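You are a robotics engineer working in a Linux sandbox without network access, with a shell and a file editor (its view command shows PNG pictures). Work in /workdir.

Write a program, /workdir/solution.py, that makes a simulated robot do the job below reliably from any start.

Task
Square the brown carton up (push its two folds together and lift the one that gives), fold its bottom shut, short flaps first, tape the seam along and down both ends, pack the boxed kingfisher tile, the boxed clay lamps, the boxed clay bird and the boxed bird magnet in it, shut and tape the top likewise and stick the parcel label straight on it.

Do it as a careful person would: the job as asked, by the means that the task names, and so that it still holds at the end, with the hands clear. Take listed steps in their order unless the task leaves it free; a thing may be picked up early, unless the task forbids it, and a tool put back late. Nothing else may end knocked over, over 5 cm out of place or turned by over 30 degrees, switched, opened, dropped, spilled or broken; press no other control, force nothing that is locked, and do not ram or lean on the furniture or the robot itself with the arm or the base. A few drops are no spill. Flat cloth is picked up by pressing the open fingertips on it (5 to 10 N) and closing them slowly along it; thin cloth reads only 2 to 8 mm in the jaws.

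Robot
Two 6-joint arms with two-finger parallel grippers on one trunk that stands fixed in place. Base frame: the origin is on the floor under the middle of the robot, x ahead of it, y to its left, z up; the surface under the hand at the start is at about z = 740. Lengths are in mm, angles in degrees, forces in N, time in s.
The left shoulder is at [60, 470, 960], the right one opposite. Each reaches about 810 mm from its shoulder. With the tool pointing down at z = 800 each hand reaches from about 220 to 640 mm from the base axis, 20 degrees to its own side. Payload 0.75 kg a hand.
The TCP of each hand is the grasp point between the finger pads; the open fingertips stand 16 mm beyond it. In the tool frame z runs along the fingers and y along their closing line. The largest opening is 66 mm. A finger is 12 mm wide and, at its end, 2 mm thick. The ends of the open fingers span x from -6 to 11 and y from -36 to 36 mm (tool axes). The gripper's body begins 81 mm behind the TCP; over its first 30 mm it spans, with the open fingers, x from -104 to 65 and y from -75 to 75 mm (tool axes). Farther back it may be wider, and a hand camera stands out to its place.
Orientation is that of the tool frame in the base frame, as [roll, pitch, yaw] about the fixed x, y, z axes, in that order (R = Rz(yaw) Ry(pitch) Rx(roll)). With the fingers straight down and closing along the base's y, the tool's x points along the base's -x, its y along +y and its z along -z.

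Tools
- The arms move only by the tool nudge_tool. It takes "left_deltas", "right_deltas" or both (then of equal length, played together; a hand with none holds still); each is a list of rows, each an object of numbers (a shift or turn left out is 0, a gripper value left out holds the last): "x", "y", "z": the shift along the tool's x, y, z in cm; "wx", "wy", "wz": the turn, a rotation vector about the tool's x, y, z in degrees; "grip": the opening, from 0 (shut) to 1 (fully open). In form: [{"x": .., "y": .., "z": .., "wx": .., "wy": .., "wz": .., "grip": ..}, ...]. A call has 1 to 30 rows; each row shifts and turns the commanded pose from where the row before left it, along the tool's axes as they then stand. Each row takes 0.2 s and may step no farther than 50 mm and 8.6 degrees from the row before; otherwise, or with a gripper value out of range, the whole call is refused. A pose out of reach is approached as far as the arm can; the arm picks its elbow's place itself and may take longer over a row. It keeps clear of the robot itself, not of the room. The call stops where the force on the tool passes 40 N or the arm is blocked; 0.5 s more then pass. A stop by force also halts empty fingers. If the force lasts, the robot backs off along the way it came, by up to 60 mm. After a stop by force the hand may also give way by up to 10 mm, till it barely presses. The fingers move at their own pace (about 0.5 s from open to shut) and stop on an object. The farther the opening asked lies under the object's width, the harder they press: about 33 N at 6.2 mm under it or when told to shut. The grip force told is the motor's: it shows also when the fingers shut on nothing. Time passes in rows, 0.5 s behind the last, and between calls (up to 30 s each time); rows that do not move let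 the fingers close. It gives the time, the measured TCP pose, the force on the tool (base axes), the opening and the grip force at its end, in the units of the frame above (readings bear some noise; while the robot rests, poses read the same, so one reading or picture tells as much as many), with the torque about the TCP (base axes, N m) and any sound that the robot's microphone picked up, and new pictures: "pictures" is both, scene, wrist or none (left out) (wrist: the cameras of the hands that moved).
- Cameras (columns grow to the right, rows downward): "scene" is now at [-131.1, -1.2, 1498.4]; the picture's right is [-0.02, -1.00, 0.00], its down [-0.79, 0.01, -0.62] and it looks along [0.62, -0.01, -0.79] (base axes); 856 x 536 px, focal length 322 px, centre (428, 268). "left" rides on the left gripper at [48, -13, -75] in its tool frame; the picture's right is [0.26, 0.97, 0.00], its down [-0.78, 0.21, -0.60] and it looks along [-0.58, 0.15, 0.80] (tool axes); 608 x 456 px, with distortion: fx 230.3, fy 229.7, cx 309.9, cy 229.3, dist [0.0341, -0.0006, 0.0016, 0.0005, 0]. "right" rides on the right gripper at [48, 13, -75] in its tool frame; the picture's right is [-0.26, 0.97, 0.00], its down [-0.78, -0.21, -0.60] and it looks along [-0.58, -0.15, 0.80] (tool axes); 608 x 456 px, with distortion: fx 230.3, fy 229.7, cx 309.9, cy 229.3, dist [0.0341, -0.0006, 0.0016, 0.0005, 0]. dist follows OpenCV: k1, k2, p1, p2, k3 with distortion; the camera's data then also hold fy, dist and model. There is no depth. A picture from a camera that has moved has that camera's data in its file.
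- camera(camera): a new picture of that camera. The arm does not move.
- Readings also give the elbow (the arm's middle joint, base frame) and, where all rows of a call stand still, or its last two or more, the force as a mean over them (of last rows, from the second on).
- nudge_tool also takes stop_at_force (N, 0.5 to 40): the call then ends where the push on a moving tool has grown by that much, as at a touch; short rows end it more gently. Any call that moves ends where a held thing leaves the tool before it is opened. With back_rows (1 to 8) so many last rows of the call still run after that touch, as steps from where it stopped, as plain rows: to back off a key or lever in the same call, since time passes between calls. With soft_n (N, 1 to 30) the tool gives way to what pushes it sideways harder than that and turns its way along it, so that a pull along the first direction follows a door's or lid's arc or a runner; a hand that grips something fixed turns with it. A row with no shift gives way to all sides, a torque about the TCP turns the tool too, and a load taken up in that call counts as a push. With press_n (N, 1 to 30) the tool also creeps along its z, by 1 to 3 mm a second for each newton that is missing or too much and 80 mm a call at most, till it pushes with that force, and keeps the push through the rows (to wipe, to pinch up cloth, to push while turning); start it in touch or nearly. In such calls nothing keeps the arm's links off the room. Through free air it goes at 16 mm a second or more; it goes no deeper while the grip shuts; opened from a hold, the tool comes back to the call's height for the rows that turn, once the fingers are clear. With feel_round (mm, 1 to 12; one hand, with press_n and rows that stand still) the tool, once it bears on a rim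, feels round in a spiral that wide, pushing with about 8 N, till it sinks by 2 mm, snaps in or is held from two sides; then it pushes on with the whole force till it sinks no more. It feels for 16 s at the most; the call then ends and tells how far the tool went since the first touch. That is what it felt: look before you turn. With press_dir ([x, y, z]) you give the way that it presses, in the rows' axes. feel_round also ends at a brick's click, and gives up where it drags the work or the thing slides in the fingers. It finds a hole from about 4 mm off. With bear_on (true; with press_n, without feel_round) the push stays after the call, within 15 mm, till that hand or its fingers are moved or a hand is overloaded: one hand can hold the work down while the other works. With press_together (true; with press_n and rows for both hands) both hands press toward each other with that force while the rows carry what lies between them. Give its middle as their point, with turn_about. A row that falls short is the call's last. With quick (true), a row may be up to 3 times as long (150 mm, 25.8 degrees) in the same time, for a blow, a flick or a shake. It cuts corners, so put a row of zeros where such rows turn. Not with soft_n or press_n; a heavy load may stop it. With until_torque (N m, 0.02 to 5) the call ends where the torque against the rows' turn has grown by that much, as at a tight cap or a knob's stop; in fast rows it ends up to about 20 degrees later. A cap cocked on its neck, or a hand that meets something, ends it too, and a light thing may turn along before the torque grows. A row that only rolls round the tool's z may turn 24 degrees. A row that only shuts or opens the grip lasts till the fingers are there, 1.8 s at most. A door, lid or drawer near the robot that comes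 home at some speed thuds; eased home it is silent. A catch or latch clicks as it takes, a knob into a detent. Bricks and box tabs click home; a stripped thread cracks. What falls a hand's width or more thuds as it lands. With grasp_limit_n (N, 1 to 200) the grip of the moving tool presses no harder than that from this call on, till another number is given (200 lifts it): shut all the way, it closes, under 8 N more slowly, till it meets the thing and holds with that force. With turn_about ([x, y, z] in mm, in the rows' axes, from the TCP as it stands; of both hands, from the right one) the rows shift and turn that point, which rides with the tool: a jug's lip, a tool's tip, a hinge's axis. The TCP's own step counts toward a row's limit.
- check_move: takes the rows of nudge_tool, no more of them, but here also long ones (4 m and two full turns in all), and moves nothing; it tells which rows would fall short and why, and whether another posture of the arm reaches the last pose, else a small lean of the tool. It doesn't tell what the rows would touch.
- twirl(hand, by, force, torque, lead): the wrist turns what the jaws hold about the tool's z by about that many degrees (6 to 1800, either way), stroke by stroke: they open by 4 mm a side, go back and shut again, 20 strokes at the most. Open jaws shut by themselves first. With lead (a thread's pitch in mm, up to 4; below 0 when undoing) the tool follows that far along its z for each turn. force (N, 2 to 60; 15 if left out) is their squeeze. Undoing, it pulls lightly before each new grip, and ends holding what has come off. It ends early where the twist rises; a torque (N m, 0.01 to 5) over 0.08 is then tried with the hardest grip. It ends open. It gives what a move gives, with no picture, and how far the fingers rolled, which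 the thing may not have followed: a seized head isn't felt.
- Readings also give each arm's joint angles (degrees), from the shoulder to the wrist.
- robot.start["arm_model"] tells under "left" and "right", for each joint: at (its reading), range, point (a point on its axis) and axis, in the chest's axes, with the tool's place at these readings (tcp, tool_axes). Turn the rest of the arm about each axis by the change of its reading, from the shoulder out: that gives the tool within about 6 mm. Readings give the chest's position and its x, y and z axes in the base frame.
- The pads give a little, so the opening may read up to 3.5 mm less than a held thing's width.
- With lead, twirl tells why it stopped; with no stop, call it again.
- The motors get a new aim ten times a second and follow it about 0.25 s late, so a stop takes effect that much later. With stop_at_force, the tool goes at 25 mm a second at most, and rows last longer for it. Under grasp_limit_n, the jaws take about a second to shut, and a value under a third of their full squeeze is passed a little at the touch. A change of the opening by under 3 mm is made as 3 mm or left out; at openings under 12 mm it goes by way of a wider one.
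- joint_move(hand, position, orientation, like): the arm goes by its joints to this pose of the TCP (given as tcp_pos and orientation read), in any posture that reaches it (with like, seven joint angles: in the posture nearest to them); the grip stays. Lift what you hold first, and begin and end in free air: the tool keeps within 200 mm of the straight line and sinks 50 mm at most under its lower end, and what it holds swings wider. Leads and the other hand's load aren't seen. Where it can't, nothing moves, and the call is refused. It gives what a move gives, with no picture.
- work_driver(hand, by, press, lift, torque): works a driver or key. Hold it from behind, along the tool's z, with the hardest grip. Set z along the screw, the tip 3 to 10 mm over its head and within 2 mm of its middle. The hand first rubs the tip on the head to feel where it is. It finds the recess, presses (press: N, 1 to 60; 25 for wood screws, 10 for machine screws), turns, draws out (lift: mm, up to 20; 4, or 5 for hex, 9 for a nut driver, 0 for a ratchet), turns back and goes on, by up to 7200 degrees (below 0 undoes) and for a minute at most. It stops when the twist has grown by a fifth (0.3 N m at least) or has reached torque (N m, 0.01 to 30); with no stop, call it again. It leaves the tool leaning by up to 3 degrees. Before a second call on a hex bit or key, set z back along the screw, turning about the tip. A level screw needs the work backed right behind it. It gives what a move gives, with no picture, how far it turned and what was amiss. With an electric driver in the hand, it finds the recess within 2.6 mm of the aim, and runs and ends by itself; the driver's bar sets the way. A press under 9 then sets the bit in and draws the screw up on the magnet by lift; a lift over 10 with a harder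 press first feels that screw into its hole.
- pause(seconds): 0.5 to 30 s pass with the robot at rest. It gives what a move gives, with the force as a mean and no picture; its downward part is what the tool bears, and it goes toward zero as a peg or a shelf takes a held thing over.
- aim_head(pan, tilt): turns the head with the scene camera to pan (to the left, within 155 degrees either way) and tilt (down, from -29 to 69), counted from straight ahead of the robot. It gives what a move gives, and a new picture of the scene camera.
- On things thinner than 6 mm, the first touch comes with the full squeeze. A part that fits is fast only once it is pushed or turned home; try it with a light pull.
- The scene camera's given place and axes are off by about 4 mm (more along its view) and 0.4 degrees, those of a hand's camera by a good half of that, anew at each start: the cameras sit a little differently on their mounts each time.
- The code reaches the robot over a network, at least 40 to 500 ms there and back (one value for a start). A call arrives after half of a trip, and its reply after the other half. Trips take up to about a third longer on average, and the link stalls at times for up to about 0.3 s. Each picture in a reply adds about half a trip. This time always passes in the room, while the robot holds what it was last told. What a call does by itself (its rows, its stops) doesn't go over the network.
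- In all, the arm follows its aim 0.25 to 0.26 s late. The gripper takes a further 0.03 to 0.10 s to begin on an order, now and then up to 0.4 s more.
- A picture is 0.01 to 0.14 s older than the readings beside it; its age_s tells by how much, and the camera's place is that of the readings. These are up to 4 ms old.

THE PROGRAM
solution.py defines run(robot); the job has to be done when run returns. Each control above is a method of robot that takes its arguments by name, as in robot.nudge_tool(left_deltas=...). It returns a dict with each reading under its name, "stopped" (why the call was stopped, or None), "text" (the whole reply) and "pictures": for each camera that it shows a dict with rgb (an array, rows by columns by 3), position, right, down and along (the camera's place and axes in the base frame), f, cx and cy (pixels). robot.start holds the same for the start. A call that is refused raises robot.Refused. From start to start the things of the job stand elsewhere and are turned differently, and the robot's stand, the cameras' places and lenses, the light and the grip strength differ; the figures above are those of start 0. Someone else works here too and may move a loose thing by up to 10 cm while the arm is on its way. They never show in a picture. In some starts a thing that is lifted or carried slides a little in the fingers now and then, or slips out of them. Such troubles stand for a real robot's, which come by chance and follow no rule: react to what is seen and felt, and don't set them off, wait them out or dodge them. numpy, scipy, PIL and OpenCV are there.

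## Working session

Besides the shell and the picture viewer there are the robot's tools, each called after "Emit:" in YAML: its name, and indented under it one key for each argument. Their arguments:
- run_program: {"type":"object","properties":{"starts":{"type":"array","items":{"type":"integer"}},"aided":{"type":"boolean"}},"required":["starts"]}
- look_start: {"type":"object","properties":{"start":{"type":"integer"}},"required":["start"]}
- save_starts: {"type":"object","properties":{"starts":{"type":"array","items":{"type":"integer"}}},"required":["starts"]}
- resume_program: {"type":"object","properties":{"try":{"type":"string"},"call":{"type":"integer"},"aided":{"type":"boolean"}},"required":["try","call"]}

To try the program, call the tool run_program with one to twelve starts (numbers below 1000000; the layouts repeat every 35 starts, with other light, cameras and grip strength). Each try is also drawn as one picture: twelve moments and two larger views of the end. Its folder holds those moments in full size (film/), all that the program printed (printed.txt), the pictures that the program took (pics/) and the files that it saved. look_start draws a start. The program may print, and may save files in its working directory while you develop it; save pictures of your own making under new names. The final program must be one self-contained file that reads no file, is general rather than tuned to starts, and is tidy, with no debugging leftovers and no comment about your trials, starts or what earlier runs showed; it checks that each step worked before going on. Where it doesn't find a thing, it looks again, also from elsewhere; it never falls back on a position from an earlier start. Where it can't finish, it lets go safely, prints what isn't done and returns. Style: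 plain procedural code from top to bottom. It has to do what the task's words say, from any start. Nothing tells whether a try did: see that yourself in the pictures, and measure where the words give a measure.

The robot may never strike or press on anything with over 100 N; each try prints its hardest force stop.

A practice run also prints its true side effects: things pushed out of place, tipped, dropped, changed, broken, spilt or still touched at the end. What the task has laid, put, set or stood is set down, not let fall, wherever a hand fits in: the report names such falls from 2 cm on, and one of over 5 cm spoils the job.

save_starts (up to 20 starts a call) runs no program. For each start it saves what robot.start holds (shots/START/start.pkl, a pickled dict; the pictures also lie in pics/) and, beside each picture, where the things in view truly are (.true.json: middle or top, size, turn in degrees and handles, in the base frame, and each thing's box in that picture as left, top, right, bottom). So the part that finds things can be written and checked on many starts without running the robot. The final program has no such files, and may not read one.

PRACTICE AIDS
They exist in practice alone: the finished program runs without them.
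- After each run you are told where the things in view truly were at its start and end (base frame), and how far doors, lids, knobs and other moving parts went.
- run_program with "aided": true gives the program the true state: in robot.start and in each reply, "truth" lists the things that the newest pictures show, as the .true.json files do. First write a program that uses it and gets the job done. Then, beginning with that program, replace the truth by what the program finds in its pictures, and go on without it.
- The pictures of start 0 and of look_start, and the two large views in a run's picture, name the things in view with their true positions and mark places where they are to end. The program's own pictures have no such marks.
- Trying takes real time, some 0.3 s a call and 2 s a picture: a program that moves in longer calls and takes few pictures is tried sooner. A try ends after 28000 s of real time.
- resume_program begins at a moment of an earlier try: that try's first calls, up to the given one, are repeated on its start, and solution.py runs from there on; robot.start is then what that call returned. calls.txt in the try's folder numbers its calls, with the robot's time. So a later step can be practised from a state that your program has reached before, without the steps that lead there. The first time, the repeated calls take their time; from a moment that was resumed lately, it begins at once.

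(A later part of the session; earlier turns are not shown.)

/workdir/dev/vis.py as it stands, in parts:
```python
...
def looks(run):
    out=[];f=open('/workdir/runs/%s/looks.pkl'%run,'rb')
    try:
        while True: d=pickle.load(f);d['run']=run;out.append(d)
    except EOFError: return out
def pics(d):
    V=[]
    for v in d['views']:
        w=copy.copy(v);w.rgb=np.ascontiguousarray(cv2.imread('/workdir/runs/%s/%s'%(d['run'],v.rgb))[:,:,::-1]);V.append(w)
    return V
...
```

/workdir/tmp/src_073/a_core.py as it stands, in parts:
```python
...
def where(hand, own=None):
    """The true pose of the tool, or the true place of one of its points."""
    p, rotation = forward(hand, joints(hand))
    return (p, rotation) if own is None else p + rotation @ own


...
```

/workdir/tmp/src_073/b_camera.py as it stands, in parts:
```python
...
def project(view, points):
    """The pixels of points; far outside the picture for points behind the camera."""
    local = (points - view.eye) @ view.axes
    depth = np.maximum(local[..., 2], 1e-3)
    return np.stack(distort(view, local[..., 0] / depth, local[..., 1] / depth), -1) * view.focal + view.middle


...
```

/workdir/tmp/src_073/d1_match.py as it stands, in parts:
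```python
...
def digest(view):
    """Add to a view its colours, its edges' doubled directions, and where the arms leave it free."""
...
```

```bash
cd /workdir; cat src/f_run.py; cat src/d2_find.py
```

```text
# ---------------------------------------------------------------- the job

def square_up():
    if NOW.box.stance == "sleeve":
        pinned = NOW.box.shear < 10
        if pinned:
            open_carton()
        stand_carton(pinned)


def turn_over():
    if NOW.box.stance == "bottom up":
        roll_carton("on its side")
    if NOW.box.stance == "on its side":
        roll_carton("upright")
    if NOW.box.stance != "upright":
        raise Failed("the carton did not turn over")


def open_top():
    if min(NOW.box.flaps[:2]) > -20:
        shift_carton(pack_place(), -90, 0.6)
    within_reach(splay_flaps)


def label_parcel():
    if ARM["right"].holds is None:
        take_label()
    stick_label()


def check_label():
    if not label_is_straight():
        raise Failed("the label does not lie straight on the top")


def recover():
    """After a mishap: see what the hands still hold, draw them clear, put the gun back, and find the things again."""
    left, right, tips = ARM["left"], ARM["right"], {hand: where(hand, TIP) for hand in HANDS}
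    good = left.holds if left.holds and not holds_good(left.holds) else None
    gun = right.holds == "gun" and opening("right") < 15
    for hand, lost in zip(HANDS, (good, gun)):
        if lost:
            ARM[hand].holds, ARM[hand].load = None, 0.0
        if ARM[hand].holds is None and opening(hand) > 1:
            jaws(**{hand: opening(hand) + 20})
    rise(*HANDS)
    if right.holds == "gun":
        return_gun()
    if good:
        find_fallen(good, tips["left"])
    if gun:
        find_fallen_gun(tips["right"])
    if hasattr(NOW, "goods"):
        find_carton_anew([hand for hand in HANDS if ARM[hand].holds is None])


def attempt(step, *arguments):
    """Do a step. If it goes wrong, recover and take it up from what is seen then."""
    for tries_left in (3, 2, 1, 0):
        try:
            return step(*arguments)
        except Failed as reason:
            log("MISHAP", reason);trouble()  # DEV
            if not tries_left:
                raise
            recover()


def let_go():
    """Lay what the hands hold back where it was taken."""
    for hand in HANDS:
        try:
            rise(hand)
            if ARM[hand].holds == "gun":
                return_gun()
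            elif ARM[hand].holds:
                over, there = ARM[hand].taken
                travel(**{hand: over})
                go(**{hand: there}, speed=50)
                jaws(**{hand: opening(hand) + 10})
                rise(hand)
        except Failed as reason:
            print("The", hand, "hand could not be cleared:", reason)


JOB = ([("find the things", lambda: find_all(survey())), ("square the carton up", square_up), ("fold the bottom shut", fold_flaps),
        ("tape the bottom", lambda: tape_seam(roll_place())), ("turn the carton over", turn_over), ("open the top", open_top)]
       + [("pack the boxed " + name, pack, name) for name in GOODS]
       + [("fold the top shut", fold_flaps), ("tape the top", lambda: tape_seam(work_place())), ("stick the label on", label_parcel)])


def run(robot):
    wake(robot)
    undone = [name for name, *_ in JOB]
    try:
        for name, *step in JOB:
            attempt(*step)
            undone.remove(name)
        check_label()
    except Failed as reason:
        print("Stopped:", reason)
        print("Not done:", ", ".join(undone or ["stick the label on straight"]))
        let_go()


# ---------------------------------------------------------------- the things' shapes

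def good_shape(good):
    """A coloured box whose top shows a picture on white and a name on the box's colour."""
    faces, (length, width, height) = list((good_faces(good) - good.middle) @ rot_z(good.az)), good.size / 2
    if good.way:
        return shape(faces, good.colour, 4)
    tops = [oblong(-length, -0.08 * length, -width, width, height), oblong(-0.08 * length, length, -width, width, height)]
    return shape(tops + faces[1:], ["white"] + [good.colour] * 5, 4)


def gun_shape():
    """The ends of the roll, of its hub and of the roller, and the handle."""
    ends = [disc(x, y, side * z, radius) for side in (1, -1) for x, y, z, radius in ((39, 7.5, 24, 55), (39, 7.5, 25, 37), (143.5, -52.5, 25, 14))]
    low, high = oblong(-151, -22, -26, -8, -15), oblong(-151, -22, -26, -8, 15)
    handle = [low, high] + [[low[k - 1], low[k], high[k], high[k - 1]] for k in range(4)]
    return shape(ends + handle, ["orange", "blue", ""] * 2 + ["blue"] * 6, 5)


def label_shape():
    return shape([oblong(-57, 57, -38, 38, 0)], "white", 4)


def feeder_shape():
    """The label and the top of its feeder."""
    return shape([oblong(-57, 57, -38, 38, 0), oblong(-25, 86, -59, 59, -0.6)], ["white", "grey"], 4)


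def carton_shape(box):
    if box.shear < 10:
        return shape([oblong(-102, 42, -126.5, 126.5, 7), oblong(48, 252, -126.5, 126.5, 10.5), oblong(-105, 255, -50, 50, 11)], "card", 9)
    return shape((carton_faces(box) - box.middle) @ rot_z(box.az), "card", 9)


# ---------------------------------------------------------------- finding the things

def worth(match):
    """One figure for how well a shape matched: about 0.6 where it lies, 0.3 elsewhere."""
    return match[1] @ [1, 0.25]


def pose_of(thing):
    return thing.middle, rot_z(thing.az)


def note(thing, pose):
    """Give a thing its new place. Tells how far it has moved."""
    turned, shift = wrap(azimuth(pose[1][:, 0]) - thing.az), np.linalg.norm(pose[0] - thing.middle)
    thing.middle, thing.az = pose[0], thing.az + turned
    return max(shift, 1.5 * abs(turned))


def seek(views, model, thing, swing, reach=130):
    """Match a shape near a thing's last place, or farther off if it fits clearly better there."""
    near = fit(views, model, pose_of(thing), 20, 15)
    far = fit(views, model, pose_of(thing), reach, swing) if worth(near) < 0.62 else near
    return far if worth(far) > worth(near) + 0.07 else near


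def lookout(hand, point, number=0):
    """Joint angles at which a hand, from a place on its own side, looks at a point."""
    place = np.array([(330, 300, 1090), (480, 330, 1060), (300, 170, 1150)][number]) * [1, -MIRROR[hand], 1] + Y * np.clip(point[1], -100, 200)
    postures = [posture(hand, (place, tool(point - place, x=rot_z(az) @ X) @ rot_y(12))) for az in range(0, 360, 30)]
    return max(postures, key=lambda q: -99 if q is None else min(margin(q), q[4], 30) - np.abs(q - ARM[hand].q).sum() / 50)


def look_from_aside(hands, point, number=0):
    """Take hands out of the scene camera's way, open them and look at a point with all their cameras."""
    travel(**{hand: lookout(hand, point, number) for hand in hands}, grip={hand: 66 for hand in hands})
    return look("scene", *hands)


def refind(thing, model, swing, hands, movable, least=0.42):
    """Look for a thing again, from elsewhere too if it doesn't show and hands may move. Tells how far it has moved."""
    NOW.views = look("scene", *hands)
    match = seek(NOW.views, model, thing, swing)
    for number in range(3 * bool(movable)):
        if worth(match) < least:
            NOW.views = look_from_aside(movable, thing.middle, number)
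            match = seek(NOW.views, model, thing, swing, 130 + 80 * number)
    report(thing, match)  # DEV
    if worth(match) < least and movable:
        raise Failed("a thing was not found")
    return note(thing, match[0]) if worth(match) >= least else 0


def discover(views, thing, model, swing):
    """Find a thing within a wide part of the table by the scene view, then closely by the views nearest to it."""
    pose, _ = fit(views[-1:], model, pose_of(thing), 240, swing)
    near = [view for view in views[:-1] if np.all(np.abs(project(view, pose[0]) - view.middle) < view.middle - 40)]
    match = fit(sorted(near, key=lambda view: np.linalg.norm(view.eye - pose[0]))[:6] + views[-1:], model, pose, 8, 6)
    report(thing, match)  # DEV
    if worth(match) > 0.4:
        note(thing, match[0])
    else:
        refind(thing, model, swing, (), HANDS)


def find_all(views):
    """The carton lies ahead, the goods to its left, the gun and the label to its right."""
    views = [digest(view) for view in views]
    NOW.origin, NOW.box = np.array([450, 100]), carton_state([450, 100], -90, "sleeve", 2)
    discover(views, NOW.box, carton_shape(NOW.box), 30)
    x, y = NOW.origin = NOW.box.middle[:2]
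    NOW.edge_height, NOW.gun_place, NOW.packed = FOLD_EDGE, None, {}
    NOW.gun = SimpleNamespace(middle=np.array([x, y - 350, BOARD + 29]), az=0)
    NOW.label = SimpleNamespace(middle=np.array([x, y - 480, BOARD + 75]), az=0)
    NOW.goods = {name: good_state(name, np.array([x, y + 290, BOARD]), 0) for name in GOODS}
    discover(views, NOW.gun, gun_shape(), 45)
    discover(views, NOW.label, feeder_shape(), 45)
    for good in NOW.goods.values():
        discover(views, good, good_shape(good), 180)


def find_gun():
    return refind(NOW.gun, gun_shape(), 60, ["right"], ["right"])


def find_fallen_gun(near):
    """Find the gun that has slipped, on its board or on the table."""
    NOW.views = look_from_aside(HANDS, np.r_[near[:2], TABLE])
    match = max((fit(NOW.views, gun_shape(), (np.r_[near[:2], level + 29], np.eye(3)), 200, 180) for level in (TABLE, BOARD)), key=worth)
    report(NOW.gun, match)  # DEV
    if worth(match) < 0.42:
        raise Failed("the gun was not found")
    note(NOW.gun, match[0])


def find_label():
    return refind(NOW.label, feeder_shape(), 60, ["right"], ["right"])


def find_good(name):
    return refind(NOW.goods[name], good_shape(NOW.goods[name]), 180, ["left"], ["left"])


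def in_carton(point):
    return NOW.box.stance == "upright" and np.all(np.abs((point - NOW.box.middle) @ rot_z(NOW.box.az))[:2] < (LONG, WIDE))


def find_fallen(name, near):
    """Find a good that has slipped or tipped: where it lies, on which of its faces, and on the table or a board."""
    for number in range(3):
        NOW.views, options = look_from_aside(HANDS, np.r_[near[:2], TABLE], number), []
        for way, level in itertools.product(range(4), (TABLE + 3, BOARD)):
            good = good_state(name, np.r_[near[:2], level], 0, way)
            options.append((fit(NOW.views, good_shape(good), pose_of(good), 110 + 70 * number, 90 if way else 180), good))
        others = [other for key, other in {**NOW.packed, **NOW.goods}.items() if key != name] + [NOW.label]
        free = [(match, good) for match, good in options if all(np.linalg.norm((match[0][0] - other.middle)[:2]) > 30 for other in others)]
        match, good = max(free or options, key=lambda option: worth(option[0]))
        report(good, match)  # DEV
        if worth(match) > 0.42 and match[1][0] > 0.25:
            note(good, match[0])
            NOW.goods[name] = good
            return
    raise Failed("the " + name + " was not found")


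def find_flat():
    return refind(NOW.box, carton_shape(NOW.box), 30, HANDS, HANDS)


def match_shear(box, shears, reach):
    """Find the carton's place together with the angle at which its walls stand, first among given angles."""
    pose = pose_of(box)
    for fine in (False, True):
        matches = []
        for box.shear in shears:
            matches.append(fit(NOW.views, carton_shape(box), pose, reach, reach / 2.5))
        best = np.argmax([worth(match) for match in matches])
        box.shear, pose = shears[best], matches[best][0]
        shears, reach = box.shear + (shears[1] - shears[0]) * np.linspace(-0.5, 0.5, 5), 8
    report(box, matches[best])  # DEV
    note(box, pose)
    return worth(matches[best])


def find_sleeve():
    """Find the lying, squared carton. Tells how far the flap to be pinched has moved."""
    before, NOW.views = flap_grip(), look("scene", *HANDS)
    if match_shear(NOW.box, np.arange(50, 115, 12), 35) < 0.4:
        raise Failed("the squared carton was not found")
    return np.linalg.norm(flap_grip() - before)


def find_stood():
    """Find the carton just stood up, whose walls may not be square yet."""
    NOW.views = look_from_aside(HANDS, lid()[0])
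    if match_shear(NOW.box, np.arange(74, 107, 8), 70) < 0.42:
        raise Failed("the carton does not stand")


def match_flap(views, box, k):
    """Set a flap to the angle at which its edges show best."""
    angles, found, before = np.arange(-105, 88 if k > 1 else 135, 1.5), [], box.flaps[k]
    for box.flaps[k] in angles:
        faces, total = carton_faces(box), 0
        points, along = outline(faces[4 + k], 7)
        for view in views:
            seen = in_sight(view.eye, points, faces) & (outside(points, (faces[4 + k, :2].mean(0), rot_z(box.az), 110 * np.eye(3)[int(k < 2)])) > 25)
            if seen.any():
                blur = 1.5 * view.focal[0] / np.linalg.norm(faces[4 + k, 2] - view.eye)
                total += edge_support(view, points[seen], along[seen], np.zeros((1, 3)), blur).sum()
        found.append(total)
    box.flaps[k] = angles[np.argmax(np.array(found) - np.minimum(np.abs(angles - before) / 8, 7))]


def find_carton(movable=HANDS):
    return refind(NOW.box, carton_shape(NOW.box), 45, HANDS, movable)


def watch_carton():
    """Follow the carton only if it has clearly moved, as the hands and the gun hide much of it."""
    before = pose_of(NOW.box)
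    if find_carton(movable=()) < 9:
        note(NOW.box, before)


def find_flaps(*numbers):
    """Find the carton, and the angles of the flaps that were just bent."""
    box = NOW.box
    find_carton()
    for k in numbers:
        match_flap(NOW.views, box, k)
    note(box, fit(NOW.views, carton_shape(box), pose_of(box), 6, 4)[0])
    report(box)  # DEV


def find_carton_anew(hands):
    """Find the carton after a mishap, which may have left it in the stance before or after the one it was meant to have."""
    box, stances, options = NOW.box, list(STANCES), []
    NOW.views, number = look_from_aside(hands, box.middle + Z * 60), stances.index(box.stance)
    if box.stance == "sleeve":
        options = [carton_state(box.middle, box.az, "sleeve", shear) for shear in (2, 60, 75, 90)] + [carton_state(work_place(), -90, "bottom up")]
    elif box.stance != "bottom up" and not NOW.packed:
        options = [carton_state(box.middle, box.az, stance) for stance in stances[number - 1:number + 2] if stance != box.stance]
    matches = [fit(NOW.views, carton_shape(option), pose_of(option), 130, 45) for option in [box] + options]
    best = np.argmax([worth(match) for match in matches] + 0.04 * np.eye(len(matches))[0])
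    NOW.box = box = ([box] + options)[best]
    report(box, matches[best])  # DEV
    note(box, matches[best][0])
    if not STANCES[box.stance][0] and not box.taped:
        for k in (2, 3, 0, 1):
            if k > 1 or max(box.flaps[2:]) < 25:
                match_flap(NOW.views, box, k)
        report(box)  # DEV


def in_hand(hand, model, axes, middle, reach, swing):
    """Match a held thing, which may have slid and turned between the pads: its axes and middle in the tool's frame."""
    p, rotation = where(hand)
    plane = rotation[:, [2, 0, 1]]
    match = fit(NOW.views, model, (p + rotation @ middle, rotation @ axes), reach, swing, plane)
    match = fit(NOW.views, model, match[0], 4, 3, match[0][1])
    match = fit(NOW.views, model, match[0], 4, 3, plane)
    return rotation.T @ match[0][1], rotation.T @ (match[0][0] - p), worth(match)


def find_held_gun():
    NOW.views = look("scene", *HANDS)
    axes, middle, found = in_hand("right", gun_shape(), NOW.held.axes, NOW.held.middle, 30, 50)
    if opening("right") < 15:
        raise Failed("the gun has left the hand")
    if found > 0.35:
        grip_gun(axes, middle)
    report_gun(found)  # DEV


def holds_good(name):
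    return abs(opening("left") - NOW.goods[name].size[1] + 1.5) < 5


def find_held_good(name):
    """Note the grip on a good as the newest views show it. Tells how far it has slid."""
    good = NOW.goods[name]
    if not holds_good(name):
        raise Failed("the " + name + " has left the hand")
    axes, middle, found = in_hand("left", good_shape(good), good.grip[1].T, TIP - good.grip[1].T @ good.grip[0], 20, 30)
    before, seen = good.grip, (axes.T @ (TIP - middle), axes.T)
    report_good(name, before, seen, found)  # DEV
    good.grip = seen if found > 0.35 else before
    return np.linalg.norm(good.grip[0] - before[0])


def find_packed(name):
    """See that a good lies where it was set down, else find where it has got to."""
    good, NOW.views = NOW.goods[name], look("scene", "left")
    match = fit(NOW.views[1:], good_shape(good), pose_of(good), 25, 25)
    report(good, match)  # DEV
    if worth(match) > 0.42:
        note(good, match[0])
    else:
        find_fallen(name, lid()[0])


def taped_share():
    """The shares of the left end, the seam and the right end that show tape: it is more orange than the card beside it."""
    (top, e, m), edge, faces = lid(), LONG + 1.75, carton_faces(NOW.box)
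    along = np.r_[np.linspace(-34, -10, 5) - edge, np.linspace(-96, 96, 17), np.linspace(10, 34, 5) + edge]
    middles = top + np.outer(np.clip(along, -edge, edge), e) - np.outer(np.maximum(np.abs(along) - edge, 0), Z)
    normals = np.where(np.abs(along)[:, None] > edge, np.outer(np.sign(along), e), Z)
    points, taped = middles[:, None] + np.outer([-55, -45, -12, -6, 6, 12, 45, 55], m), np.zeros(len(along), bool)
    for view in NOW.views:
        pixels, sight = project(view, points), view.eye - middles
        light = np.log(cv2.GaussianBlur(view.rgb, (0, 0), 0.8).astype(np.float32) + 10)
        view.layers["tint", 0] = light[..., 0] - light[..., 2]
        tint = sample(view, "tint", pixels)
        shown = (sample(view, "free", pixels).min(1) > 0.9) & ((sight * normals).sum(1) > 0.15 * np.linalg.norm(sight, axis=1))
        taped |= shown & in_sight(view.eye, middles, faces) & (tint[:, 2:6].min(1) - np.median(tint[:, [0, 1, 6, 7]], axis=1) > 0.3)
    return np.array([taped[:5].mean(), taped[5:-5].mean(), taped[-5:].mean()])


def is_taped():
    """Look, from elsewhere too, for tape along the whole seam and down both ends."""
    shares = np.zeros(3)
    for number in range(2):
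        NOW.views = look_from_aside(HANDS, lid()[0] - Z * 20, number)
        note(NOW.box, fit(NOW.views, carton_shape(NOW.box), pose_of(NOW.box), 8, 5)[0])
        shares = np.maximum(shares, taped_share())
        log("tape", shares * 100);dump("tape", NOW.views)  # DEV
        if shares.min() > 0.79 and shares[1] > 0.9:
            return True
    return False


def find_held_label():
    """How far the label in the right hand is turned to the side and set off to the side, seen from above."""
    NOW.views, (p, rotation), matches = look("scene", "left"), where("right"), []
    across = unit(cross(rotation[:, 2], Z))
    for droop in (4, 13, 22, 31):
        along = turn(across * -droop) @ rotation[:, 2]
        axes = np.column_stack([along, -across, cross(along, -across)])
        matches.append(fit(NOW.views, label_shape(), (p + rotation @ TIP + along * 38, axes), 16, 14, axes))
    (middle, axes), _ = match = max(matches, key=worth)
    report_label(match, across, middle - p)  # DEV
    if worth(match) < 0.3:
        ARM["right"].holds = None
        raise Failed("the label is not in the hand")
    return np.degrees(np.arcsin(axes[:, 0] @ across)), (middle - p) @ across


def label_is_straight():
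    """Look for the label on the carton's top."""
    top, e, m = lid()
    NOW.views = look_from_aside(HANDS, top)
    note(NOW.box, fit(NOW.views, carton_shape(NOW.box), pose_of(NOW.box), 20, 10)[0])
    match = fit(NOW.views, label_shape(), (lid()[0] - m * 32, rot_z(NOW.box.az)), 35, 25)
    log("label on top w %.2f" % worth(match), (match[0][0] - lid()[0]) @ rot_z(NOW.box.az), wrap(azimuth(match[0][1][:, 0]) - NOW.box.az));dump("end", NOW.views)  # DEV
    return worth(match) > 0.4 and abs(wrap(azimuth(match[0][1][:, 0]) - NOW.box.az)) < 6
```

```bash
cd /workdir; cat src/b_camera.py src/c_scene.py; cat dev/aided.py dev/h.py
```

```text
# ---------------------------------------------------------------- the cameras

SURVEY = np.array([[39, 19, 80, -12, 77, 2], [75, -17, 137, -61, 70, -32], [51, -13, 111, -9, 47, 37],
                   [42, 3, 96, 9, 47, 154], [33, 36, 60, -2, 89, 108], [-8, 29, 81, 28, 109, 23],
                   [5, -24, 156, 77, 42, 59], [-48, -35, 155, 51, 56, 63]], float)  # varied postures over the table
CAMERA_DOUBT = {"scene": [0.4] * 3 + [4] * 3, "left": [0.25] * 3 + [2.5] * 3 + [2] * 6,
                "right": [0.25] * 3 + [2.5] * 3 + [2] * 6}  # turn and shift on the mount, then the joints' offsets


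def camera_pose(view, error):
    """Where a camera truly was, given its error on the mount and its arm's joint offsets."""
    p, rotation = view.mount
    p, rotation = p + rotation @ error[3:6], rotation @ turn(error[:3])
    if view.name == "scene":
        return p, rotation
    tcp, axes = forward(view.name, view.q + error[6:])
    return tcp + axes @ p, axes @ rotation


def picture(name):
    """A new picture, with its camera's lens and true pose."""
    data = call("camera", camera=name)["pictures"][name]
    u, _, v = np.linalg.svd(np.column_stack([data["right"], data["down"], data["along"]]))
    view = SimpleNamespace(name=name, rgb=np.ascontiguousarray(data["rgb"], np.uint8),
                           focal=np.array([data["f"], data.get("fy", data["f"])]),
                           middle=np.array([data["cx"], data["cy"]]), lens=np.array(data.get("dist", np.zeros(5)), float),
                           mount=(np.array(data["position"], float), u @ v),
                           arms={hand: (joints(hand), opening(hand)) for hand in HANDS})
    if name in HANDS:
        view.q = joints(name) - ARM[name].offset
        tcp, axes = forward(name, view.q)
        view.mount = axes.T @ (view.mount[0] - tcp), axes.T @ view.mount[1]
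    view.eye, view.axes = camera_pose(view, NOW.error[name])
    return view


def distort(view, x, y):
    k1, k2, p1, p2, k3 = view.lens
    r = np.minimum(x * x + y * y, 9)
    gain = 1 + r * (k1 + r * (k2 + r * k3))
    return x * gain + 2 * p1 * x * y + p2 * (r + 2 * x * x), y * gain + p1 * (r + 2 * y * y) + 2 * p2 * x * y


def project(view, points):
    """The pixels of points; far outside the picture for points behind the camera."""
    local = (points - view.eye) @ view.axes
    depth = np.maximum(local[..., 2], 1e-3)
    return np.stack(distort(view, local[..., 0] / depth, local[..., 1] / depth), -1) * view.focal + view.middle


def rays(view, pixels):
    """The lines of sight through pixels, in the camera's axes, at depth 1."""
    seen = (np.asarray(pixels, float) - view.middle) / view.focal
    true = seen.copy()
    for _ in range(8):
        true += seen - np.stack(distort(view, true[..., 0], true[..., 1]), -1)
    return np.concatenate([true, np.ones_like(true[..., :1])], -1)


def on_level(view, pixels, z):
    """Where the lines of sight through pixels meet the height z."""
    lines = rays(view, pixels) @ view.axes.T
    return view.eye + lines * (z - view.eye[2]) / np.minimum(lines[..., 2:], -1e-3)


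def landmarks(views):
    """Spots that three or more views show: per sighting the view, the spot's number and the line of sight."""
    sift, lines, marks, pairs = cv2.SIFT_create(1300, contrastThreshold=0.015), [], [], []
    for view in views:
        light = cv2.erode(cv2.GaussianBlur(view.rgb.max(2), (0, 0), 1.5), np.ones((7, 7))) > 55
        spots, mark = sift.detectAndCompute(cv2.cvtColor(view.rgb, cv2.COLOR_RGB2GRAY), light.astype(np.uint8))
        lines.append(rays(view, np.array([spot.pt for spot in spots]).reshape(-1, 2)))
        marks.append(np.sqrt(mark / mark.sum(1, keepdims=True)) if spots else None)
    first = np.cumsum([0] + [len(line) for line in lines])
    for i, a in enumerate(views):
        for j, b in enumerate(views[:i]):
            if min(len(lines[i]), len(lines[j])) < 12:
                continue
            alike = marks[i] @ marks[j].T
            best, (second, top) = alike.argmax(1), np.partition(alike, -2, axis=1)[:, -2:].T
            mine = np.flatnonzero((1 - top < 0.64 * (1 - second)) & (alike.argmax(0)[best] == np.arange(len(best))))
            normal = np.cross(lines[i][mine] @ a.axes.T, b.eye - a.eye)
            other = lines[j][best[mine]] @ b.axes.T
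            mine = mine[np.abs((normal * other).sum(1)) < 0.15 * np.linalg.norm(normal, axis=1) * np.linalg.norm(other, axis=1)]
            if len(mine) >= 12:
                good = cv2.findEssentialMat(lines[i][mine, :2], lines[j][best[mine], :2], np.eye(3), cv2.RANSAC, 0.99, 0.005)[1]
                if good is not None and good.sum() >= 12:
                    mine = mine[good.ravel() > 0]
                    pairs.append([first[i] + mine, first[j] + best[mine]])
    if not pairs:
        raise Failed("the cameras show too little to find their places")
    pairs = np.hstack(pairs)
    count, spot = connected_components(sparse.coo_matrix((np.ones(pairs.shape[1]), pairs), (first[-1],) * 2), directed=False)
    seer = np.repeat(np.arange(len(views)), np.diff(first))
    sightings, seers = np.bincount(spot), np.bincount(np.unique(spot * 100 + seer) // 100, minlength=count)
    keep = ((sightings >= 3) & (sightings == seers))[spot]
    return seer[keep], np.unique(spot[keep], return_inverse=True)[1], np.vstack(lines)[keep]


def block_matrix(values, column, columns):
    """A sparse matrix that has each small block of values in rows of its own, at the block column given."""
    return sparse.bsr_matrix((values, column, np.arange(len(values) + 1)),
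                             (len(values) * values.shape[1], columns * values.shape[2])).tocsr()


def calibrate(views):
    """Find the joints' offsets and the cameras' errors that make all views agree (bundle adjustment)."""
    seer, spot, line = landmarks(views)
    doubt = np.concatenate(list(CAMERA_DOUBT.values()))
    part = {"scene": slice(0, 6), "left": slice(6, 18), "right": slice(18, 30)}
    error, count, focal = np.zeros(30), spot.max() + 1, np.array([view.focal[0] for view in views])[seer]

    def summed(values):
        total = np.zeros((count,) + values.shape[1:])
        np.add.at(total, spot, values)
        return total

    for step in range(14):
        effect = np.zeros((len(views), 6, 30))
        for i, view in enumerate(views):
            view.eye, view.axes = camera_pose(view, error[part[view.name]])
            for k in np.arange(30)[part[view.name]]:
                eye, axes = camera_pose(view, (error + 1e-3 * np.eye(30)[k])[part[view.name]])
                effect[i, :, k] = np.r_[(axes @ view.axes.T)[[2, 0, 1], [1, 2, 0]], eye - view.eye] / 1e-3
        eye, axes = np.array([v.eye for v in views])[seer], np.array([v.axes for v in views])[seer]
        if step == 0:
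            along = np.einsum("nij,nj->ni", axes, line) / np.linalg.norm(line, axis=1, keepdims=True)
            across = np.eye(3) - along[:, :, None] * along[:, None]
            points = np.linalg.solve(summed(across) + 1e-4 * np.eye(3),
                                     summed(across @ eye[..., None]) + 1e-4 * np.array([[500], [0], [TABLE]]))[..., 0]
        offset = points[spot] - eye
        local = np.einsum("nji,nj->ni", axes, offset)
        depth = np.maximum(local[:, 2:], 30)
        wrong = (local[:, :2] / depth - line[:, :2]) * focal[:, None]
        weight = (local[:, 2] > 30) / np.sqrt(max(0.7, 12 * 0.55 ** step) ** 2 + (wrong ** 2).sum(1))
        slope = np.concatenate([np.tile(np.eye(2), (len(spot), 1, 1)), (-local[:, :2] / depth)[..., None]], 2)
        by_point = np.einsum("nij,nkj->nik", slope, axes) * (focal * weight / depth[:, 0])[:, None, None]
        by_view = block_matrix(np.concatenate([np.cross(by_point, offset[:, None]), -by_point], 2), seer, len(views))
        by_error, rest = by_view @ effect.reshape(-1, 30), (wrong * weight[:, None]).ravel()
        ease = block_matrix(np.linalg.inv(summed(by_point.transpose(0, 2, 1) @ by_point) + 1e-6 * np.eye(3)), np.arange(count), count)
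        by_point = block_matrix(by_point, spot, count)
        shared, pull = by_point.T @ by_error, by_point.T @ rest
        change = -np.linalg.solve(by_error.T @ by_error - shared.T @ (ease @ shared) + np.diag(doubt ** -2.0),
                                  by_error.T @ rest - shared.T @ (ease @ pull) + error / doubt ** 2)
        error += change
        points -= (ease @ (pull + shared @ change)).reshape(-1, 3)
    NOW.error = {name: error[part[name]] for name in part}
    for view in views:
        view.eye, view.axes = camera_pose(view, NOW.error[view.name])
    return np.median(np.linalg.norm(wrong, axis=1)), points


def survey():
    """Look at the table from many postures and calibrate arms and cameras by it. Gives the views."""
    NOW.error = {name: np.zeros(len(doubt)) for name, doubt in CAMERA_DOUBT.items()}
    call("aim_head", pan=0, tilt=50)
    views = []
    for q in SURVEY:
        swing(q, q, rest=3)
        views += [picture(hand) for hand in HANDS]
    views.append(picture("scene"))
    NOW.calibration = calibrate(views)
    for hand in HANDS:
        ARM[hand].offset = NOW.error[hand][6:]
        ARM[hand].q = ARM[hand].q + ARM[hand].offset
    return views


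# ---------------------------------------------------------------- the things

LONG, WIDE, FLAP = 106.75, 76.75, 76.0  # from the carton's middle to its walls' middle planes; a flap's length
STANCES = {"sleeve": (True, 78.5, 0), "bottom up": (False, 126.5, 0),  # lying, height of the middle, angle of the far flaps
           "on its side": (True, 78.5, 90), "upright": (False, 52.25, 90)}
GUN_GRIP, GUN_ROLLER = np.array([-38, -17, -9.0]), np.array([141.5, -50.5, 0])  # gun axes: x to its head, z up as it lies
GUN_WEIGHT, GUN_WEIGHT_AT = 3.8, np.array([15, -7, 0.0])
BOARD = TABLE + 12
FOLD_EDGE = 8.6  # height of the flat carton's right fold over the table
GOODS = {"kingfisher tile": SimpleNamespace(size=(85, 54, 26), colour="teal", place=(-60, 0)),  # place: along and across the carton
         "clay lamps": SimpleNamespace(size=(96, 50, 30), colour="red", place=(62, 0)),
         "clay bird": SimpleNamespace(size=(62, 42, 36), colour="yellow", place=(0, -35)),
         "bird magnet": SimpleNamespace(size=(58, 46, 22), colour="white", place=(0, 35))}


def carton_state(place, az, stance, shear=90.0):
    """The carton over a place. Its long side e heads to az; flaps: right, left, far, near, 90 when shut."""
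    return SimpleNamespace(middle=np.r_[place[:2], TABLE], az=az, stance=stance, shear=shear, flaps=np.zeros(4), taped=False)


def sleeve():
    """Of the lying carton: the middle of the wall on the table, the way to its right and the way from the robot."""
    e = rot_z(NOW.box.az) @ X
    return NOW.box.middle, e, cross(Z, e)


def lid():
    """Of the standing carton: the middle of its shut top, the way along the seam and the way across."""
    middle, e, m = sleeve()
    return middle + Z * (STANCES[NOW.box.stance][1] + 52.25), e, m


def carton_faces(box):
    """The corners of the four walls, the four near flaps and the four far flaps."""
    lying, height, far = STANCES[box.stance]
    side = 2 * WIDE * np.array([cos(box.shear), sin(box.shear), 0])
    a = -X * LONG - (Y * WIDE if lying else side / 2)
    b = a + 2 * X * LONG
    walls, flaps = [], [[], []]
    for k, (p, q) in enumerate(((b, b + side), (a + side, a), (b + side, a + side), (a, b))):
        along, hinge = unit(q - p), 46.5 if k < 2 else 50.5
        walls.append([p - Z * hinge, q - Z * hinge, q + Z * hinge, p + Z * hinge])
        for found, end, angle in zip(flaps, (Z, -Z), (box.flaps[k], far)):
            base, reach = [p + along * 3 + end * hinge, q - along * 3 + end * hinge], FLAP * (end * cos(angle) + cross(Z, along) * sin(angle))
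            found.append(base + [base[1] + reach, base[0] + reach])
    return np.array(walls + flaps[0] + flaps[1]) @ (rot_z(box.az) @ turn(X * 90 * lying)).T + box.middle + Z * height


def good_state(name, place, az, way=0):
    """A good resting at a place on its bottom, top, side or end, with its sizes as it lies."""
    length, width, height = GOODS[name].size
    size = np.array([(length, width, height), (length, width, height), (length, height, width), (width, height, length)][way], float)
    return SimpleNamespace(middle=place + Z * size[2] / 2, az=az, way=way, size=size, colour=GOODS[name].colour)


def good_faces(good):
    """The corners of a good's top and of its four sides."""
    ring = np.array([[1, 1], [-1, 1], [-1, -1], [1, -1], [1, 1]])
    faces = [[[*p, 1] for p in ring[:4]]] + [[[*p, -1], [*q, -1], [*q, 1], [*p, 1]] for p, q in zip(ring, ring[1:])]
    return np.array(faces) * good.size / 2 @ rot_z(good.az).T + good.middle


def oblong(x0, x1, y0, y1, z):
    return np.array([[x0, y0, z], [x1, y0, z], [x1, y1, z], [x0, y1, z]], float)


def disc(x, y, z, radius):
    return np.array([[x + radius * cos(a), y + radius * sin(a), z] for a in range(0, 360, 18)])


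def dotted(faces, step=7):
    """Points all over four-cornered faces."""
    points = []
    for a, b, _, d in faces:
        u, v = [np.linspace(0, 1, 2 + int(np.linalg.norm(corner - a) / step)) for corner in (b, d)]
        points.append((a + u[:, None, None] * (b - a) + v[:, None] * (d - a)).reshape(-1, 3))
    return np.vstack(points)


def loose_points(but=None):
    """Points all over the gun, the feeder and the goods on the table."""
    gun = np.vstack([disc(39, 7.5, 28, radius) for radius in (20, 40, 55)] + [disc(143.5, -52.5, 25, 14), dotted([oblong(-151, -22, -27, -7, 15)])])
    feeder = dotted([oblong(-25, 86, -59, 59, 0), oblong(-57, -25, -38, 38, 0)], 12)
    return np.vstack([thing.middle + points @ rot_z(thing.az).T for thing, points in ((NOW.gun, gun), (NOW.label, feeder))]
                     + [dotted(good_faces(good)) for name, good in NOW.goods.items() if name != but])


def obstacles():
    """Blocks to keep clear of: the low things on the table, the leaflet behind the carton's first place, the carton."""
    axes = rot_z(NOW.box.az)
    corners = carton_faces(NOW.box).reshape(-1, 3) @ axes
    low, high = corners.min(0), corners.max(0) + Z * 30 * (ARM["left"].holds is not None)
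    return [(np.array([0, 0, TABLE]), np.eye(3), np.array([2000, 2000, 95])),
            (np.r_[NOW.origin + [400, -75], TABLE], np.eye(3), np.array([200, 320, 270])),
            (axes @ (low + high) / 2, axes, (high - low) / 2)]


def work_place():
    """A free place between the boards, where the flat carton lay, that both hands reach well."""
    x, y = NOW.origin
    return np.array([max(x - 115, 355), np.clip(20, y - 150, y + 8)])


def roll_place():
    """Where the low hands pass between the things on either side."""
    return np.array([max(NOW.origin[0] - 92, 360), NOW.origin[1] - 8])


def pack_place():
    """As far from the goods as the left hand reaches."""
    return np.array([work_place()[0], np.clip(0, NOW.origin[1] - 150, NOW.origin[1] - 5)])


def tape_place():
    """The place and the heading at which the carton stands aslant for the gun, clear of both boards."""
    y = NOW.origin[1]
    az = np.interp(y, [150, 206], [-33, -39])
    return np.array([386, np.clip(0, y - 261 - LONG * sin(az) + WIDE * cos(az), y - 8)]), az
exec(open('/workdir/dev/h.py').read());exec(open('/workdir/dev/rep.py').read())
import traceback
NAMES='survey stand foldB tapeB roll splay pack0 pack1 pack2 pack3 foldT tapeT label check'.split()
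def steps(first='survey',last='check'):
    J=JOB+[('check',check_label)]
    for n,(_,*step) in list(zip(NAMES,J))[NAMES.index(first):NAMES.index(last)+1]:
        try: attempt(*step) if n!='check' else check_label()
        except Exception as x:
            print('FAILED in',n,'call',NOW.n,repr(x),[(a.name,a.lineno) for a in traceback.extract_tb(x.__traceback__)][-4:]);peek();return
        ck(n)
# dev harness: loads src/*.py into this namespace, logs calls, saves state for resume
import glob as _g, pickle, os, sys, time, copy
for _f in sorted(_g.glob('/workdir/src/*.py')): exec(compile(open(_f).read(),_f,'exec'))
np.set_printoptions(precision=1,suppress=True,linewidth=220)
_call=call;_play=play
VERB=[False]
def _save():
    d={k:v for k,v in NOW.__dict__.items() if k not in('robot','views')}
    with open('states.pkl','ab') as f: pickle.dump((NOW.n,d,ARM),f)
def call(name,**k):
    r=_call(name,**k);NOW.n+=1
    for t in r.get('truth',[]) or []: NOW.T[t['name']]=dict(t,n=NOW.n)
    NOW.read.pop('truth',None)
    if 'out of reach' in r['text']: print('%3d'%NOW.n,'SHORT',[l for l in r['text'].split('\n') if 'out of reach' in l])
    if 'sound' in r['text'].lower() and VERB[0]: print([l for l in r['text'].split('\n') if 'sound' in l.lower()])
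    if r.get('stopped'): print('%3d'%NOW.n,'STOPPED',r['stopped'][:150])
    if name!='nudge_tool': _save()
    return r
def play(paths,**k):
    ok=_play(paths,**k);_save()
    if VERB[0]: print('%3d'%NOW.n,' | '.join('%s tip %s miss %s F %s g %.1f'%(h[0],where(h,ARM[h].push_at),miss(h,ARM[h].push_at),force(h),opening(h)) for h in paths))
    return ok
_jaws=jaws
def jaws(*a,**k):
    _jaws(*a,**k);_save()
def begin(robot,resume=None):
    wake(robot);NOW.n=0;NOW.T={t['name']:dict(t,n=0) for t in robot.start.get('truth',[]) or []}
    NOW.read.pop('truth',None);NOW.read.pop('arm_model',None)
    if resume:
        f=open('/workdir/runs/%s/states.pkl'%resume[0],'rb');got=None
        try:
            while True:
                d=pickle.load(f)
                if d[0]==resume[1]: got=d
        except EOFError: pass
        NOW.__dict__.update(got[1]);ARM.update(got[2]);_save()
        for a in ARM.values(): a.__dict__.setdefault('holds',None)
        NOW.box.__dict__.setdefault('taped',False)
        for k,v in dict(edge_height=8.6,gun_place=None,packed={}).items(): NOW.__dict__.setdefault(k,v)
        for k,g in list(getattr(NOW,'goods',{}).items()):
            if not hasattr(g,'way'): NOW.goods[k]=good_state(k,np.r_[g.middle[:2],BOARD],g.az)
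def ck(name=''):
    _save();print('%s:%d'%(name,NOW.n),end=' ');log('== CK',name,'t',NOW.read['time'])
def peek(cam='scene'):
    r=call('camera',camera=cam);T=r.get('truth',[]) or []
    sh=lambda n:n.replace('brown carton ','').replace(' bottom flap','B').replace(' top flap','T').replace('front','f').replace('back','b').replace('left','l').replace('right','r').replace(' wall','W')
    print('%3d'%NOW.n,'LOOK',cam[0],' '.join('%s=%g'%(sh(t['name']),t['now']) for t in sorted(T,key=lambda t:t['name']) if 'now' in t and abs(t['now'])>0.5),*['C %s yaw %g tilt %g'%(np.array(t['centre']).astype(int),t['yaw'],t['tilt']) for t in T if t['name']=='brown carton'])
    return r['pictures'][cam]
def known(st):
    off={1:([-.17,-.18,.33,.58,-.76,-2.51],[-.28,.16,-.02,.76,-.75,1.62]),7:([.23,-.41,.49,.01,-2.1,-2.93],[-.73,.25,-.22,1.34,-.15,-.79])}[st]
    for h,o in zip(HANDS,off): ARM[h].offset=np.array(o);rebase(h)
```

```bash
cd /workdir; for s in 70 75 94 96 87 82 91; do echo == $s; grep " tape \[" runs/074_start$s/log.txt | head -12; done; cat tmp/tape1.py; cat tmp/tp.py; cat dev/rep.py
```

```text
== 70
268 tape [100.   94.1   0. ]
272 tape [100.   94.1   0. ]
392 tape [100.   94.1   0. ]
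396 tape [100.   94.1   0. ]
517 tape [100.   94.1  60. ]
521 tape [100.   94.1  60. ]
645 tape [100.   94.1  60. ]
649 tape [100.   94.1  60. ]
== 75
225 tape [  0. 100.   0.]
229 tape [  0. 100.   0.]
350 tape [  0. 100.   0.]
354 tape [  0. 100.   0.]
474 tape [100. 100.   0.]
478 tape [100. 100.   0.]
597 tape [100. 100.   0.]
601 tape [100. 100.   0.]
== 94
423 tape [ 0.  94.1  0. ]
427 tape [ 0.  94.1  0. ]
548 tape [ 0.  94.1  0. ]
552 tape [ 0.  94.1  0. ]
687 tape [ 0.  94.1  0. ]
691 tape [ 0.  94.1  0. ]
812 tape [ 0.  94.1  0. ]
816 tape [ 0.  94.1  0. ]
== 96
234 tape [  0. 100. 100.]
238 tape [  0. 100. 100.]
359 tape [  0. 100. 100.]
363 tape [  0. 100. 100.]
483 tape [  0. 100. 100.]
487 tape [  0. 100. 100.]
626 tape [  0. 100. 100.]
630 tape [  0. 100. 100.]
== 87
249 tape [100. 100. 100.]
570 tape [100.   94.1   0. ]
574 tape [100.   94.1   0. ]
702 tape [100.   94.1  60. ]
706 tape [100.   94.1  60. ]
836 tape [100.   94.1  60. ]
840 tape [100.   94.1  60. ]
969 tape [100.   94.1  60. ]
973 tape [100.   94.1  60. ]
== 82
225 tape [100. 100. 100.]
609 tape [100. 100. 100.]
== 91
241 tape [100. 100. 100.]
568 tape [100. 100. 100.]
exec(open('/workdir/dev/vis.py').read())
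ims=[]
for run in sys.argv[1:]:
  for d in looks(run):
    if d['kind'] not in('tape','end'): continue
    V=[digest(v) for v in pics(d)];NOW.box=d['prior']['box'];top,e,m=lid()
    note(NOW.box,fit(V,carton_shape(NOW.box),pose_of(NOW.box),8,5)[0]);top,e,m=lid()
    s=np.arange(-190,191,1.);a=np.arange(-75,76,1.);E=LONG+1.75
    P=top+np.clip(s,-E,E)[None,:,None]*e-np.maximum(abs(s)-E,0)[None,:,None]*Z+a[:,None,None]*m
    row=[]
    for v in V:
        im=cv2.remap(v.rgb,project(v,P).astype(np.float32),None,cv2.INTER_LINEAR)
        nrm=np.where((abs(s)>E)[:,None],np.sign(s)[:,None]*e,Z);c=((v.eye-P[75])*nrm).sum(1)/np.linalg.norm(v.eye-P[75],axis=1)
        im[:,c<.15]=0;row.append(im)
        L=np.log(im.astype(float)+10);o=L[...,0]-L[...,2];df=o[63:88].mean(0)-np.minimum(o[20:38].mean(0),o[113:131].mean(0))
        print(run,d['n'],v.name[0],np.round(df[10::20]*10).astype(int))
    ims.append(np.hstack(row))
cv2.imwrite('tmp/a.png',np.vstack(ims)[:,:,::-1])
# trace of tape passes in the carton's frame: roller aim / believed / TRUE (relative to true carton), true lean, force, carton shift
import sys,pickle
exec(open('/workdir/dev/h.py').read())
f=open('/workdir/runs/%s/states.pkl'%sys.argv[1],'rb');S={}
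try:
  while True: n,d,A=pickle.load(f);S[n]=d,A
except EOFError: pass
np.set_printoptions(precision=0);c0=None;a,b=map(int,sys.argv[2:4]);last=None
for n in sorted(S):
    NOW.__dict__.update(S[n][0]);ARM.update(S[n][1])
    if not a<=n<=b or ARM['right'].load<3: continue
    top,e,m=lid();M=np.array([-e,m,Z]);r=M@(where('right',ARM['right'].push_at)-top);A=M@(aim('right')[0]+aim('right')[1]@ARM['right'].push_at-top)
    if np.abs(r).max()>175 or last is not None and np.abs(r-last).max()<.3: continue
    last=r;t=NOW.T['brown carton'];g=NOW.T['blue tape gun'];s=''
    mm=rot_z(t['yaw']+90)@X;c=min((np.array(t['centre'])+k*mm*WIDE for k in(1,-1)),key=lambda x:np.linalg.norm((x-top)[:2]));c[2]=top[2]
    ee=rot_z(NOW.box.az+wrap(t['yaw']-NOW.box.az,180))@X;N=np.array([-ee,cross(Z,ee),Z])
    if g['n']==n:
        G=N@(np.array(g['centre'])-c);H=N@(np.array(g['handles'][0])-np.array(g['centre']));h=complex(H[0],H[2])/complex(17,90);h/=abs(h);k=h*complex(50.5,-141.5)
        s+=' T %s l%.0f'%(G+[k.real,-H[1]*1.5,k.imag],-np.degrees(np.angle(h)))
    c0=c if c0 is None else c0
    if np.abs(c-c0).max()>2: s+=' C %s %.0f'%((M@(c-c0))[:2],wrap(t['yaw']-NOW.box.az,90))
    print((str(n)+' aim %s is %s F %s g%.0f'%(A[[0,2]],r,M@force('right'),opening('right'))+s).replace('.','').replace('  ',' '))
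# dev reports: compare vision with truth (if aided), dump views for offline work
import inspect
def log(*a):
    with open('log.txt','a') as f: print('%3d'%NOW.n,*a,file=f)
def dump(kind,V,**extra):
    out=[]
    for i,v in enumerate(V):
        f='v%03d_%d_%s.png'%(NOW.n,i,v.name);cv2.imwrite(f,v.rgb[:,:,::-1]);w=SimpleNamespace(**{k:x for k,x in vars(v).items() if k not in('hsv','free','layers')});w.rgb=f;out.append(w)
    with open('looks.pkl','ab') as f: pickle.dump(dict(n=NOW.n,kind=kind,views=out,truth=copy.deepcopy(NOW.T),prior=copy.deepcopy({k:getattr(NOW,k,None) for k in('box','gun','held','packed','goods','label','origin','pinch')}),**extra),f)
def fresh(n):
    t=NOW.T.get(n);return t if t and t['n']>NOW.n-4 else None
def report(thing,match=None):
    st=[f.function for f in inspect.stack()[1:4]];who=[f for f in st if f.startswith(('find_','check_'))][0]
    if match is None:
        sh=lambda n:n[13:].replace(' bottom flap','B').replace(' top flap','T').replace('front','f').replace('back','b').replace('left','l').replace('right','r').replace(' wall','W')
        return log('   flaps',thing.flaps,' '.join('%s=%.0f'%(sh(n),t['now']) for n,t in sorted(NOW.T.items()) if 'now' in t and fresh(n) and abs(t['now'])>1.5 and n[13:] not in('back wall','right wall')))
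    (p,R),q=match;az=azimuth(R[:,0]);name=None
    if hasattr(thing,'stance'): name='brown carton'
    else:
        c=[(np.linalg.norm(np.array(t['centre'])-p),n) for n,t in NOW.T.items() if 'centre' in t and n.startswith(('boxed','blue tape','parcel')) or n=='brown carton']
        if c: name=min(c)[1]
    t=NOW.T.get(name);err=''
    if t:
        c=np.array(t['centre'],float)
        if getattr(thing,'stance','') in('bottom up','upright'): m=rot_z(t['yaw']+90)@X;c=min((c+s*m*WIDE for s in(1,-1)),key=lambda x:np.linalg.norm((x-p)[:2]))
        err='%s err %s %.1f tilt %.0f%s'%(name[-6:],(p-c)[:2],wrap(az-t['yaw'],90),t['tilt'],'' if fresh(name) else ' stale')
    log(who,getattr(thing,'stance',''),'sh%d'%thing.shear if hasattr(thing,'shear') else '','w %.2f (%.2f)'%(worth(match),q[0]),'at',p[:2].astype(int),'%.0f'%az,'moved',(p-thing.middle)[:2].round().astype(int),'%.0f'%wrap(az-thing.az),err)
    if who!='find_all': dump(who,NOW.views,thing=copy.deepcopy(thing),match=match)
def report_gun(found):
    s='';T=fresh('blue tape gun')
    if T:
        p,R=where('right');w=R.T@(np.array(T['centre'])-np.array(T['handles'][0]));s='true %.1f'%azimuth(w[[0,2]])
    log('held gun w %.2f pitch %.1f'%(found,gun_pitch()),s,'grip',-NOW.held.axes.T@NOW.held.middle,'g',opening('right'));dump('held gun',NOW.views)
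def report_good(name,grip,seen,found):
    log('held',name,'w %.2f'%found,'slid',seen[0]-grip[0],turn_of(grip[1].T@seen[1]),'g',opening('left'));dump('held good',NOW.views,name=name,grip=list(grip))
def report_label(match,across,off):
    t=fresh('parcel label');p,R=where('right');log('held label w %.2f twist %.1f aside %.1f'%(worth(match),np.degrees(np.arcsin(match[0][1][:,0]@across)),off@across),'err',t and (match[0][0]-np.array(t['centre']),t['yaw'],t['tilt']),'box az %.1f'%NOW.box.az);dump('held label',NOW.views)
def trouble():
    import traceback
    x=sys.exc_info()[1];print('\n%d MISHAP'%NOW.n,x,[(a.name,a.lineno) for a in traceback.extract_tb(x.__traceback__) if 'e_steps' in a.filename][-2:])
_find_all=find_all
def find_all(views):
    dump('survey',views);log('calib px %.2f n %d'%(NOW.calibration[0],len(NOW.calibration[1])),[NOW.error[h][6:] for h in HANDS]);NOW.calibration=None;_find_all(views)
```

```bash
cd /workdir; cat > tmp/tape2.py <<'E'
# run:n ... unrolled strips
exec(open('/workdir/dev/vis.py').read())
ims=[]
for a in sys.argv[1:]:
  run,n=a.split(':')
  for d in looks(run):
    if d['kind'] not in('tape','end') or d['n']!=int(n): continue
    V=[digest(v) for v in pics(d)];NOW.box=d['prior']['box'];top,e,m=lid()
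    s=np.arange(-200,201,1.);a=np.arange(-75,76,1.);E=LONG+1.75
    P=top+np.clip(s,-E,E)[None,:,None]*e-np.maximum(abs(s)-E,0)[None,:,None]*Z+a[:,None,None]*m
    row=[]
    for v in V:
        im=cv2.remap(v.rgb,project(v,P).astype(np.float32),None,cv2.INTER_LINEAR)
        nrm=np.where((abs(s)>E)[:,None],np.sign(s)[:,None]*e,Z);c=((v.eye-P[75])*nrm).sum(1)/np.linalg.norm(v.eye-P[75],axis=1)
        im[:,c<.15]=0;row.append(im)
    r=np.ascontiguousarray(np.hstack(row));cv2.putText(r,run[4:]+':'+n,(2,12),0,.45,(255,255,255));ims.append(r)
cv2.imwrite('tmp/a.png',np.vstack(ims)[:,:,::-1])
E
python3 tmp/tape2.py 074_start70:268 074_start70:517 074_start75:225 074_start75:474 074_start94:423 074_start96:234 074_start87:570 074_start82:225
```

```text
(no output)
```

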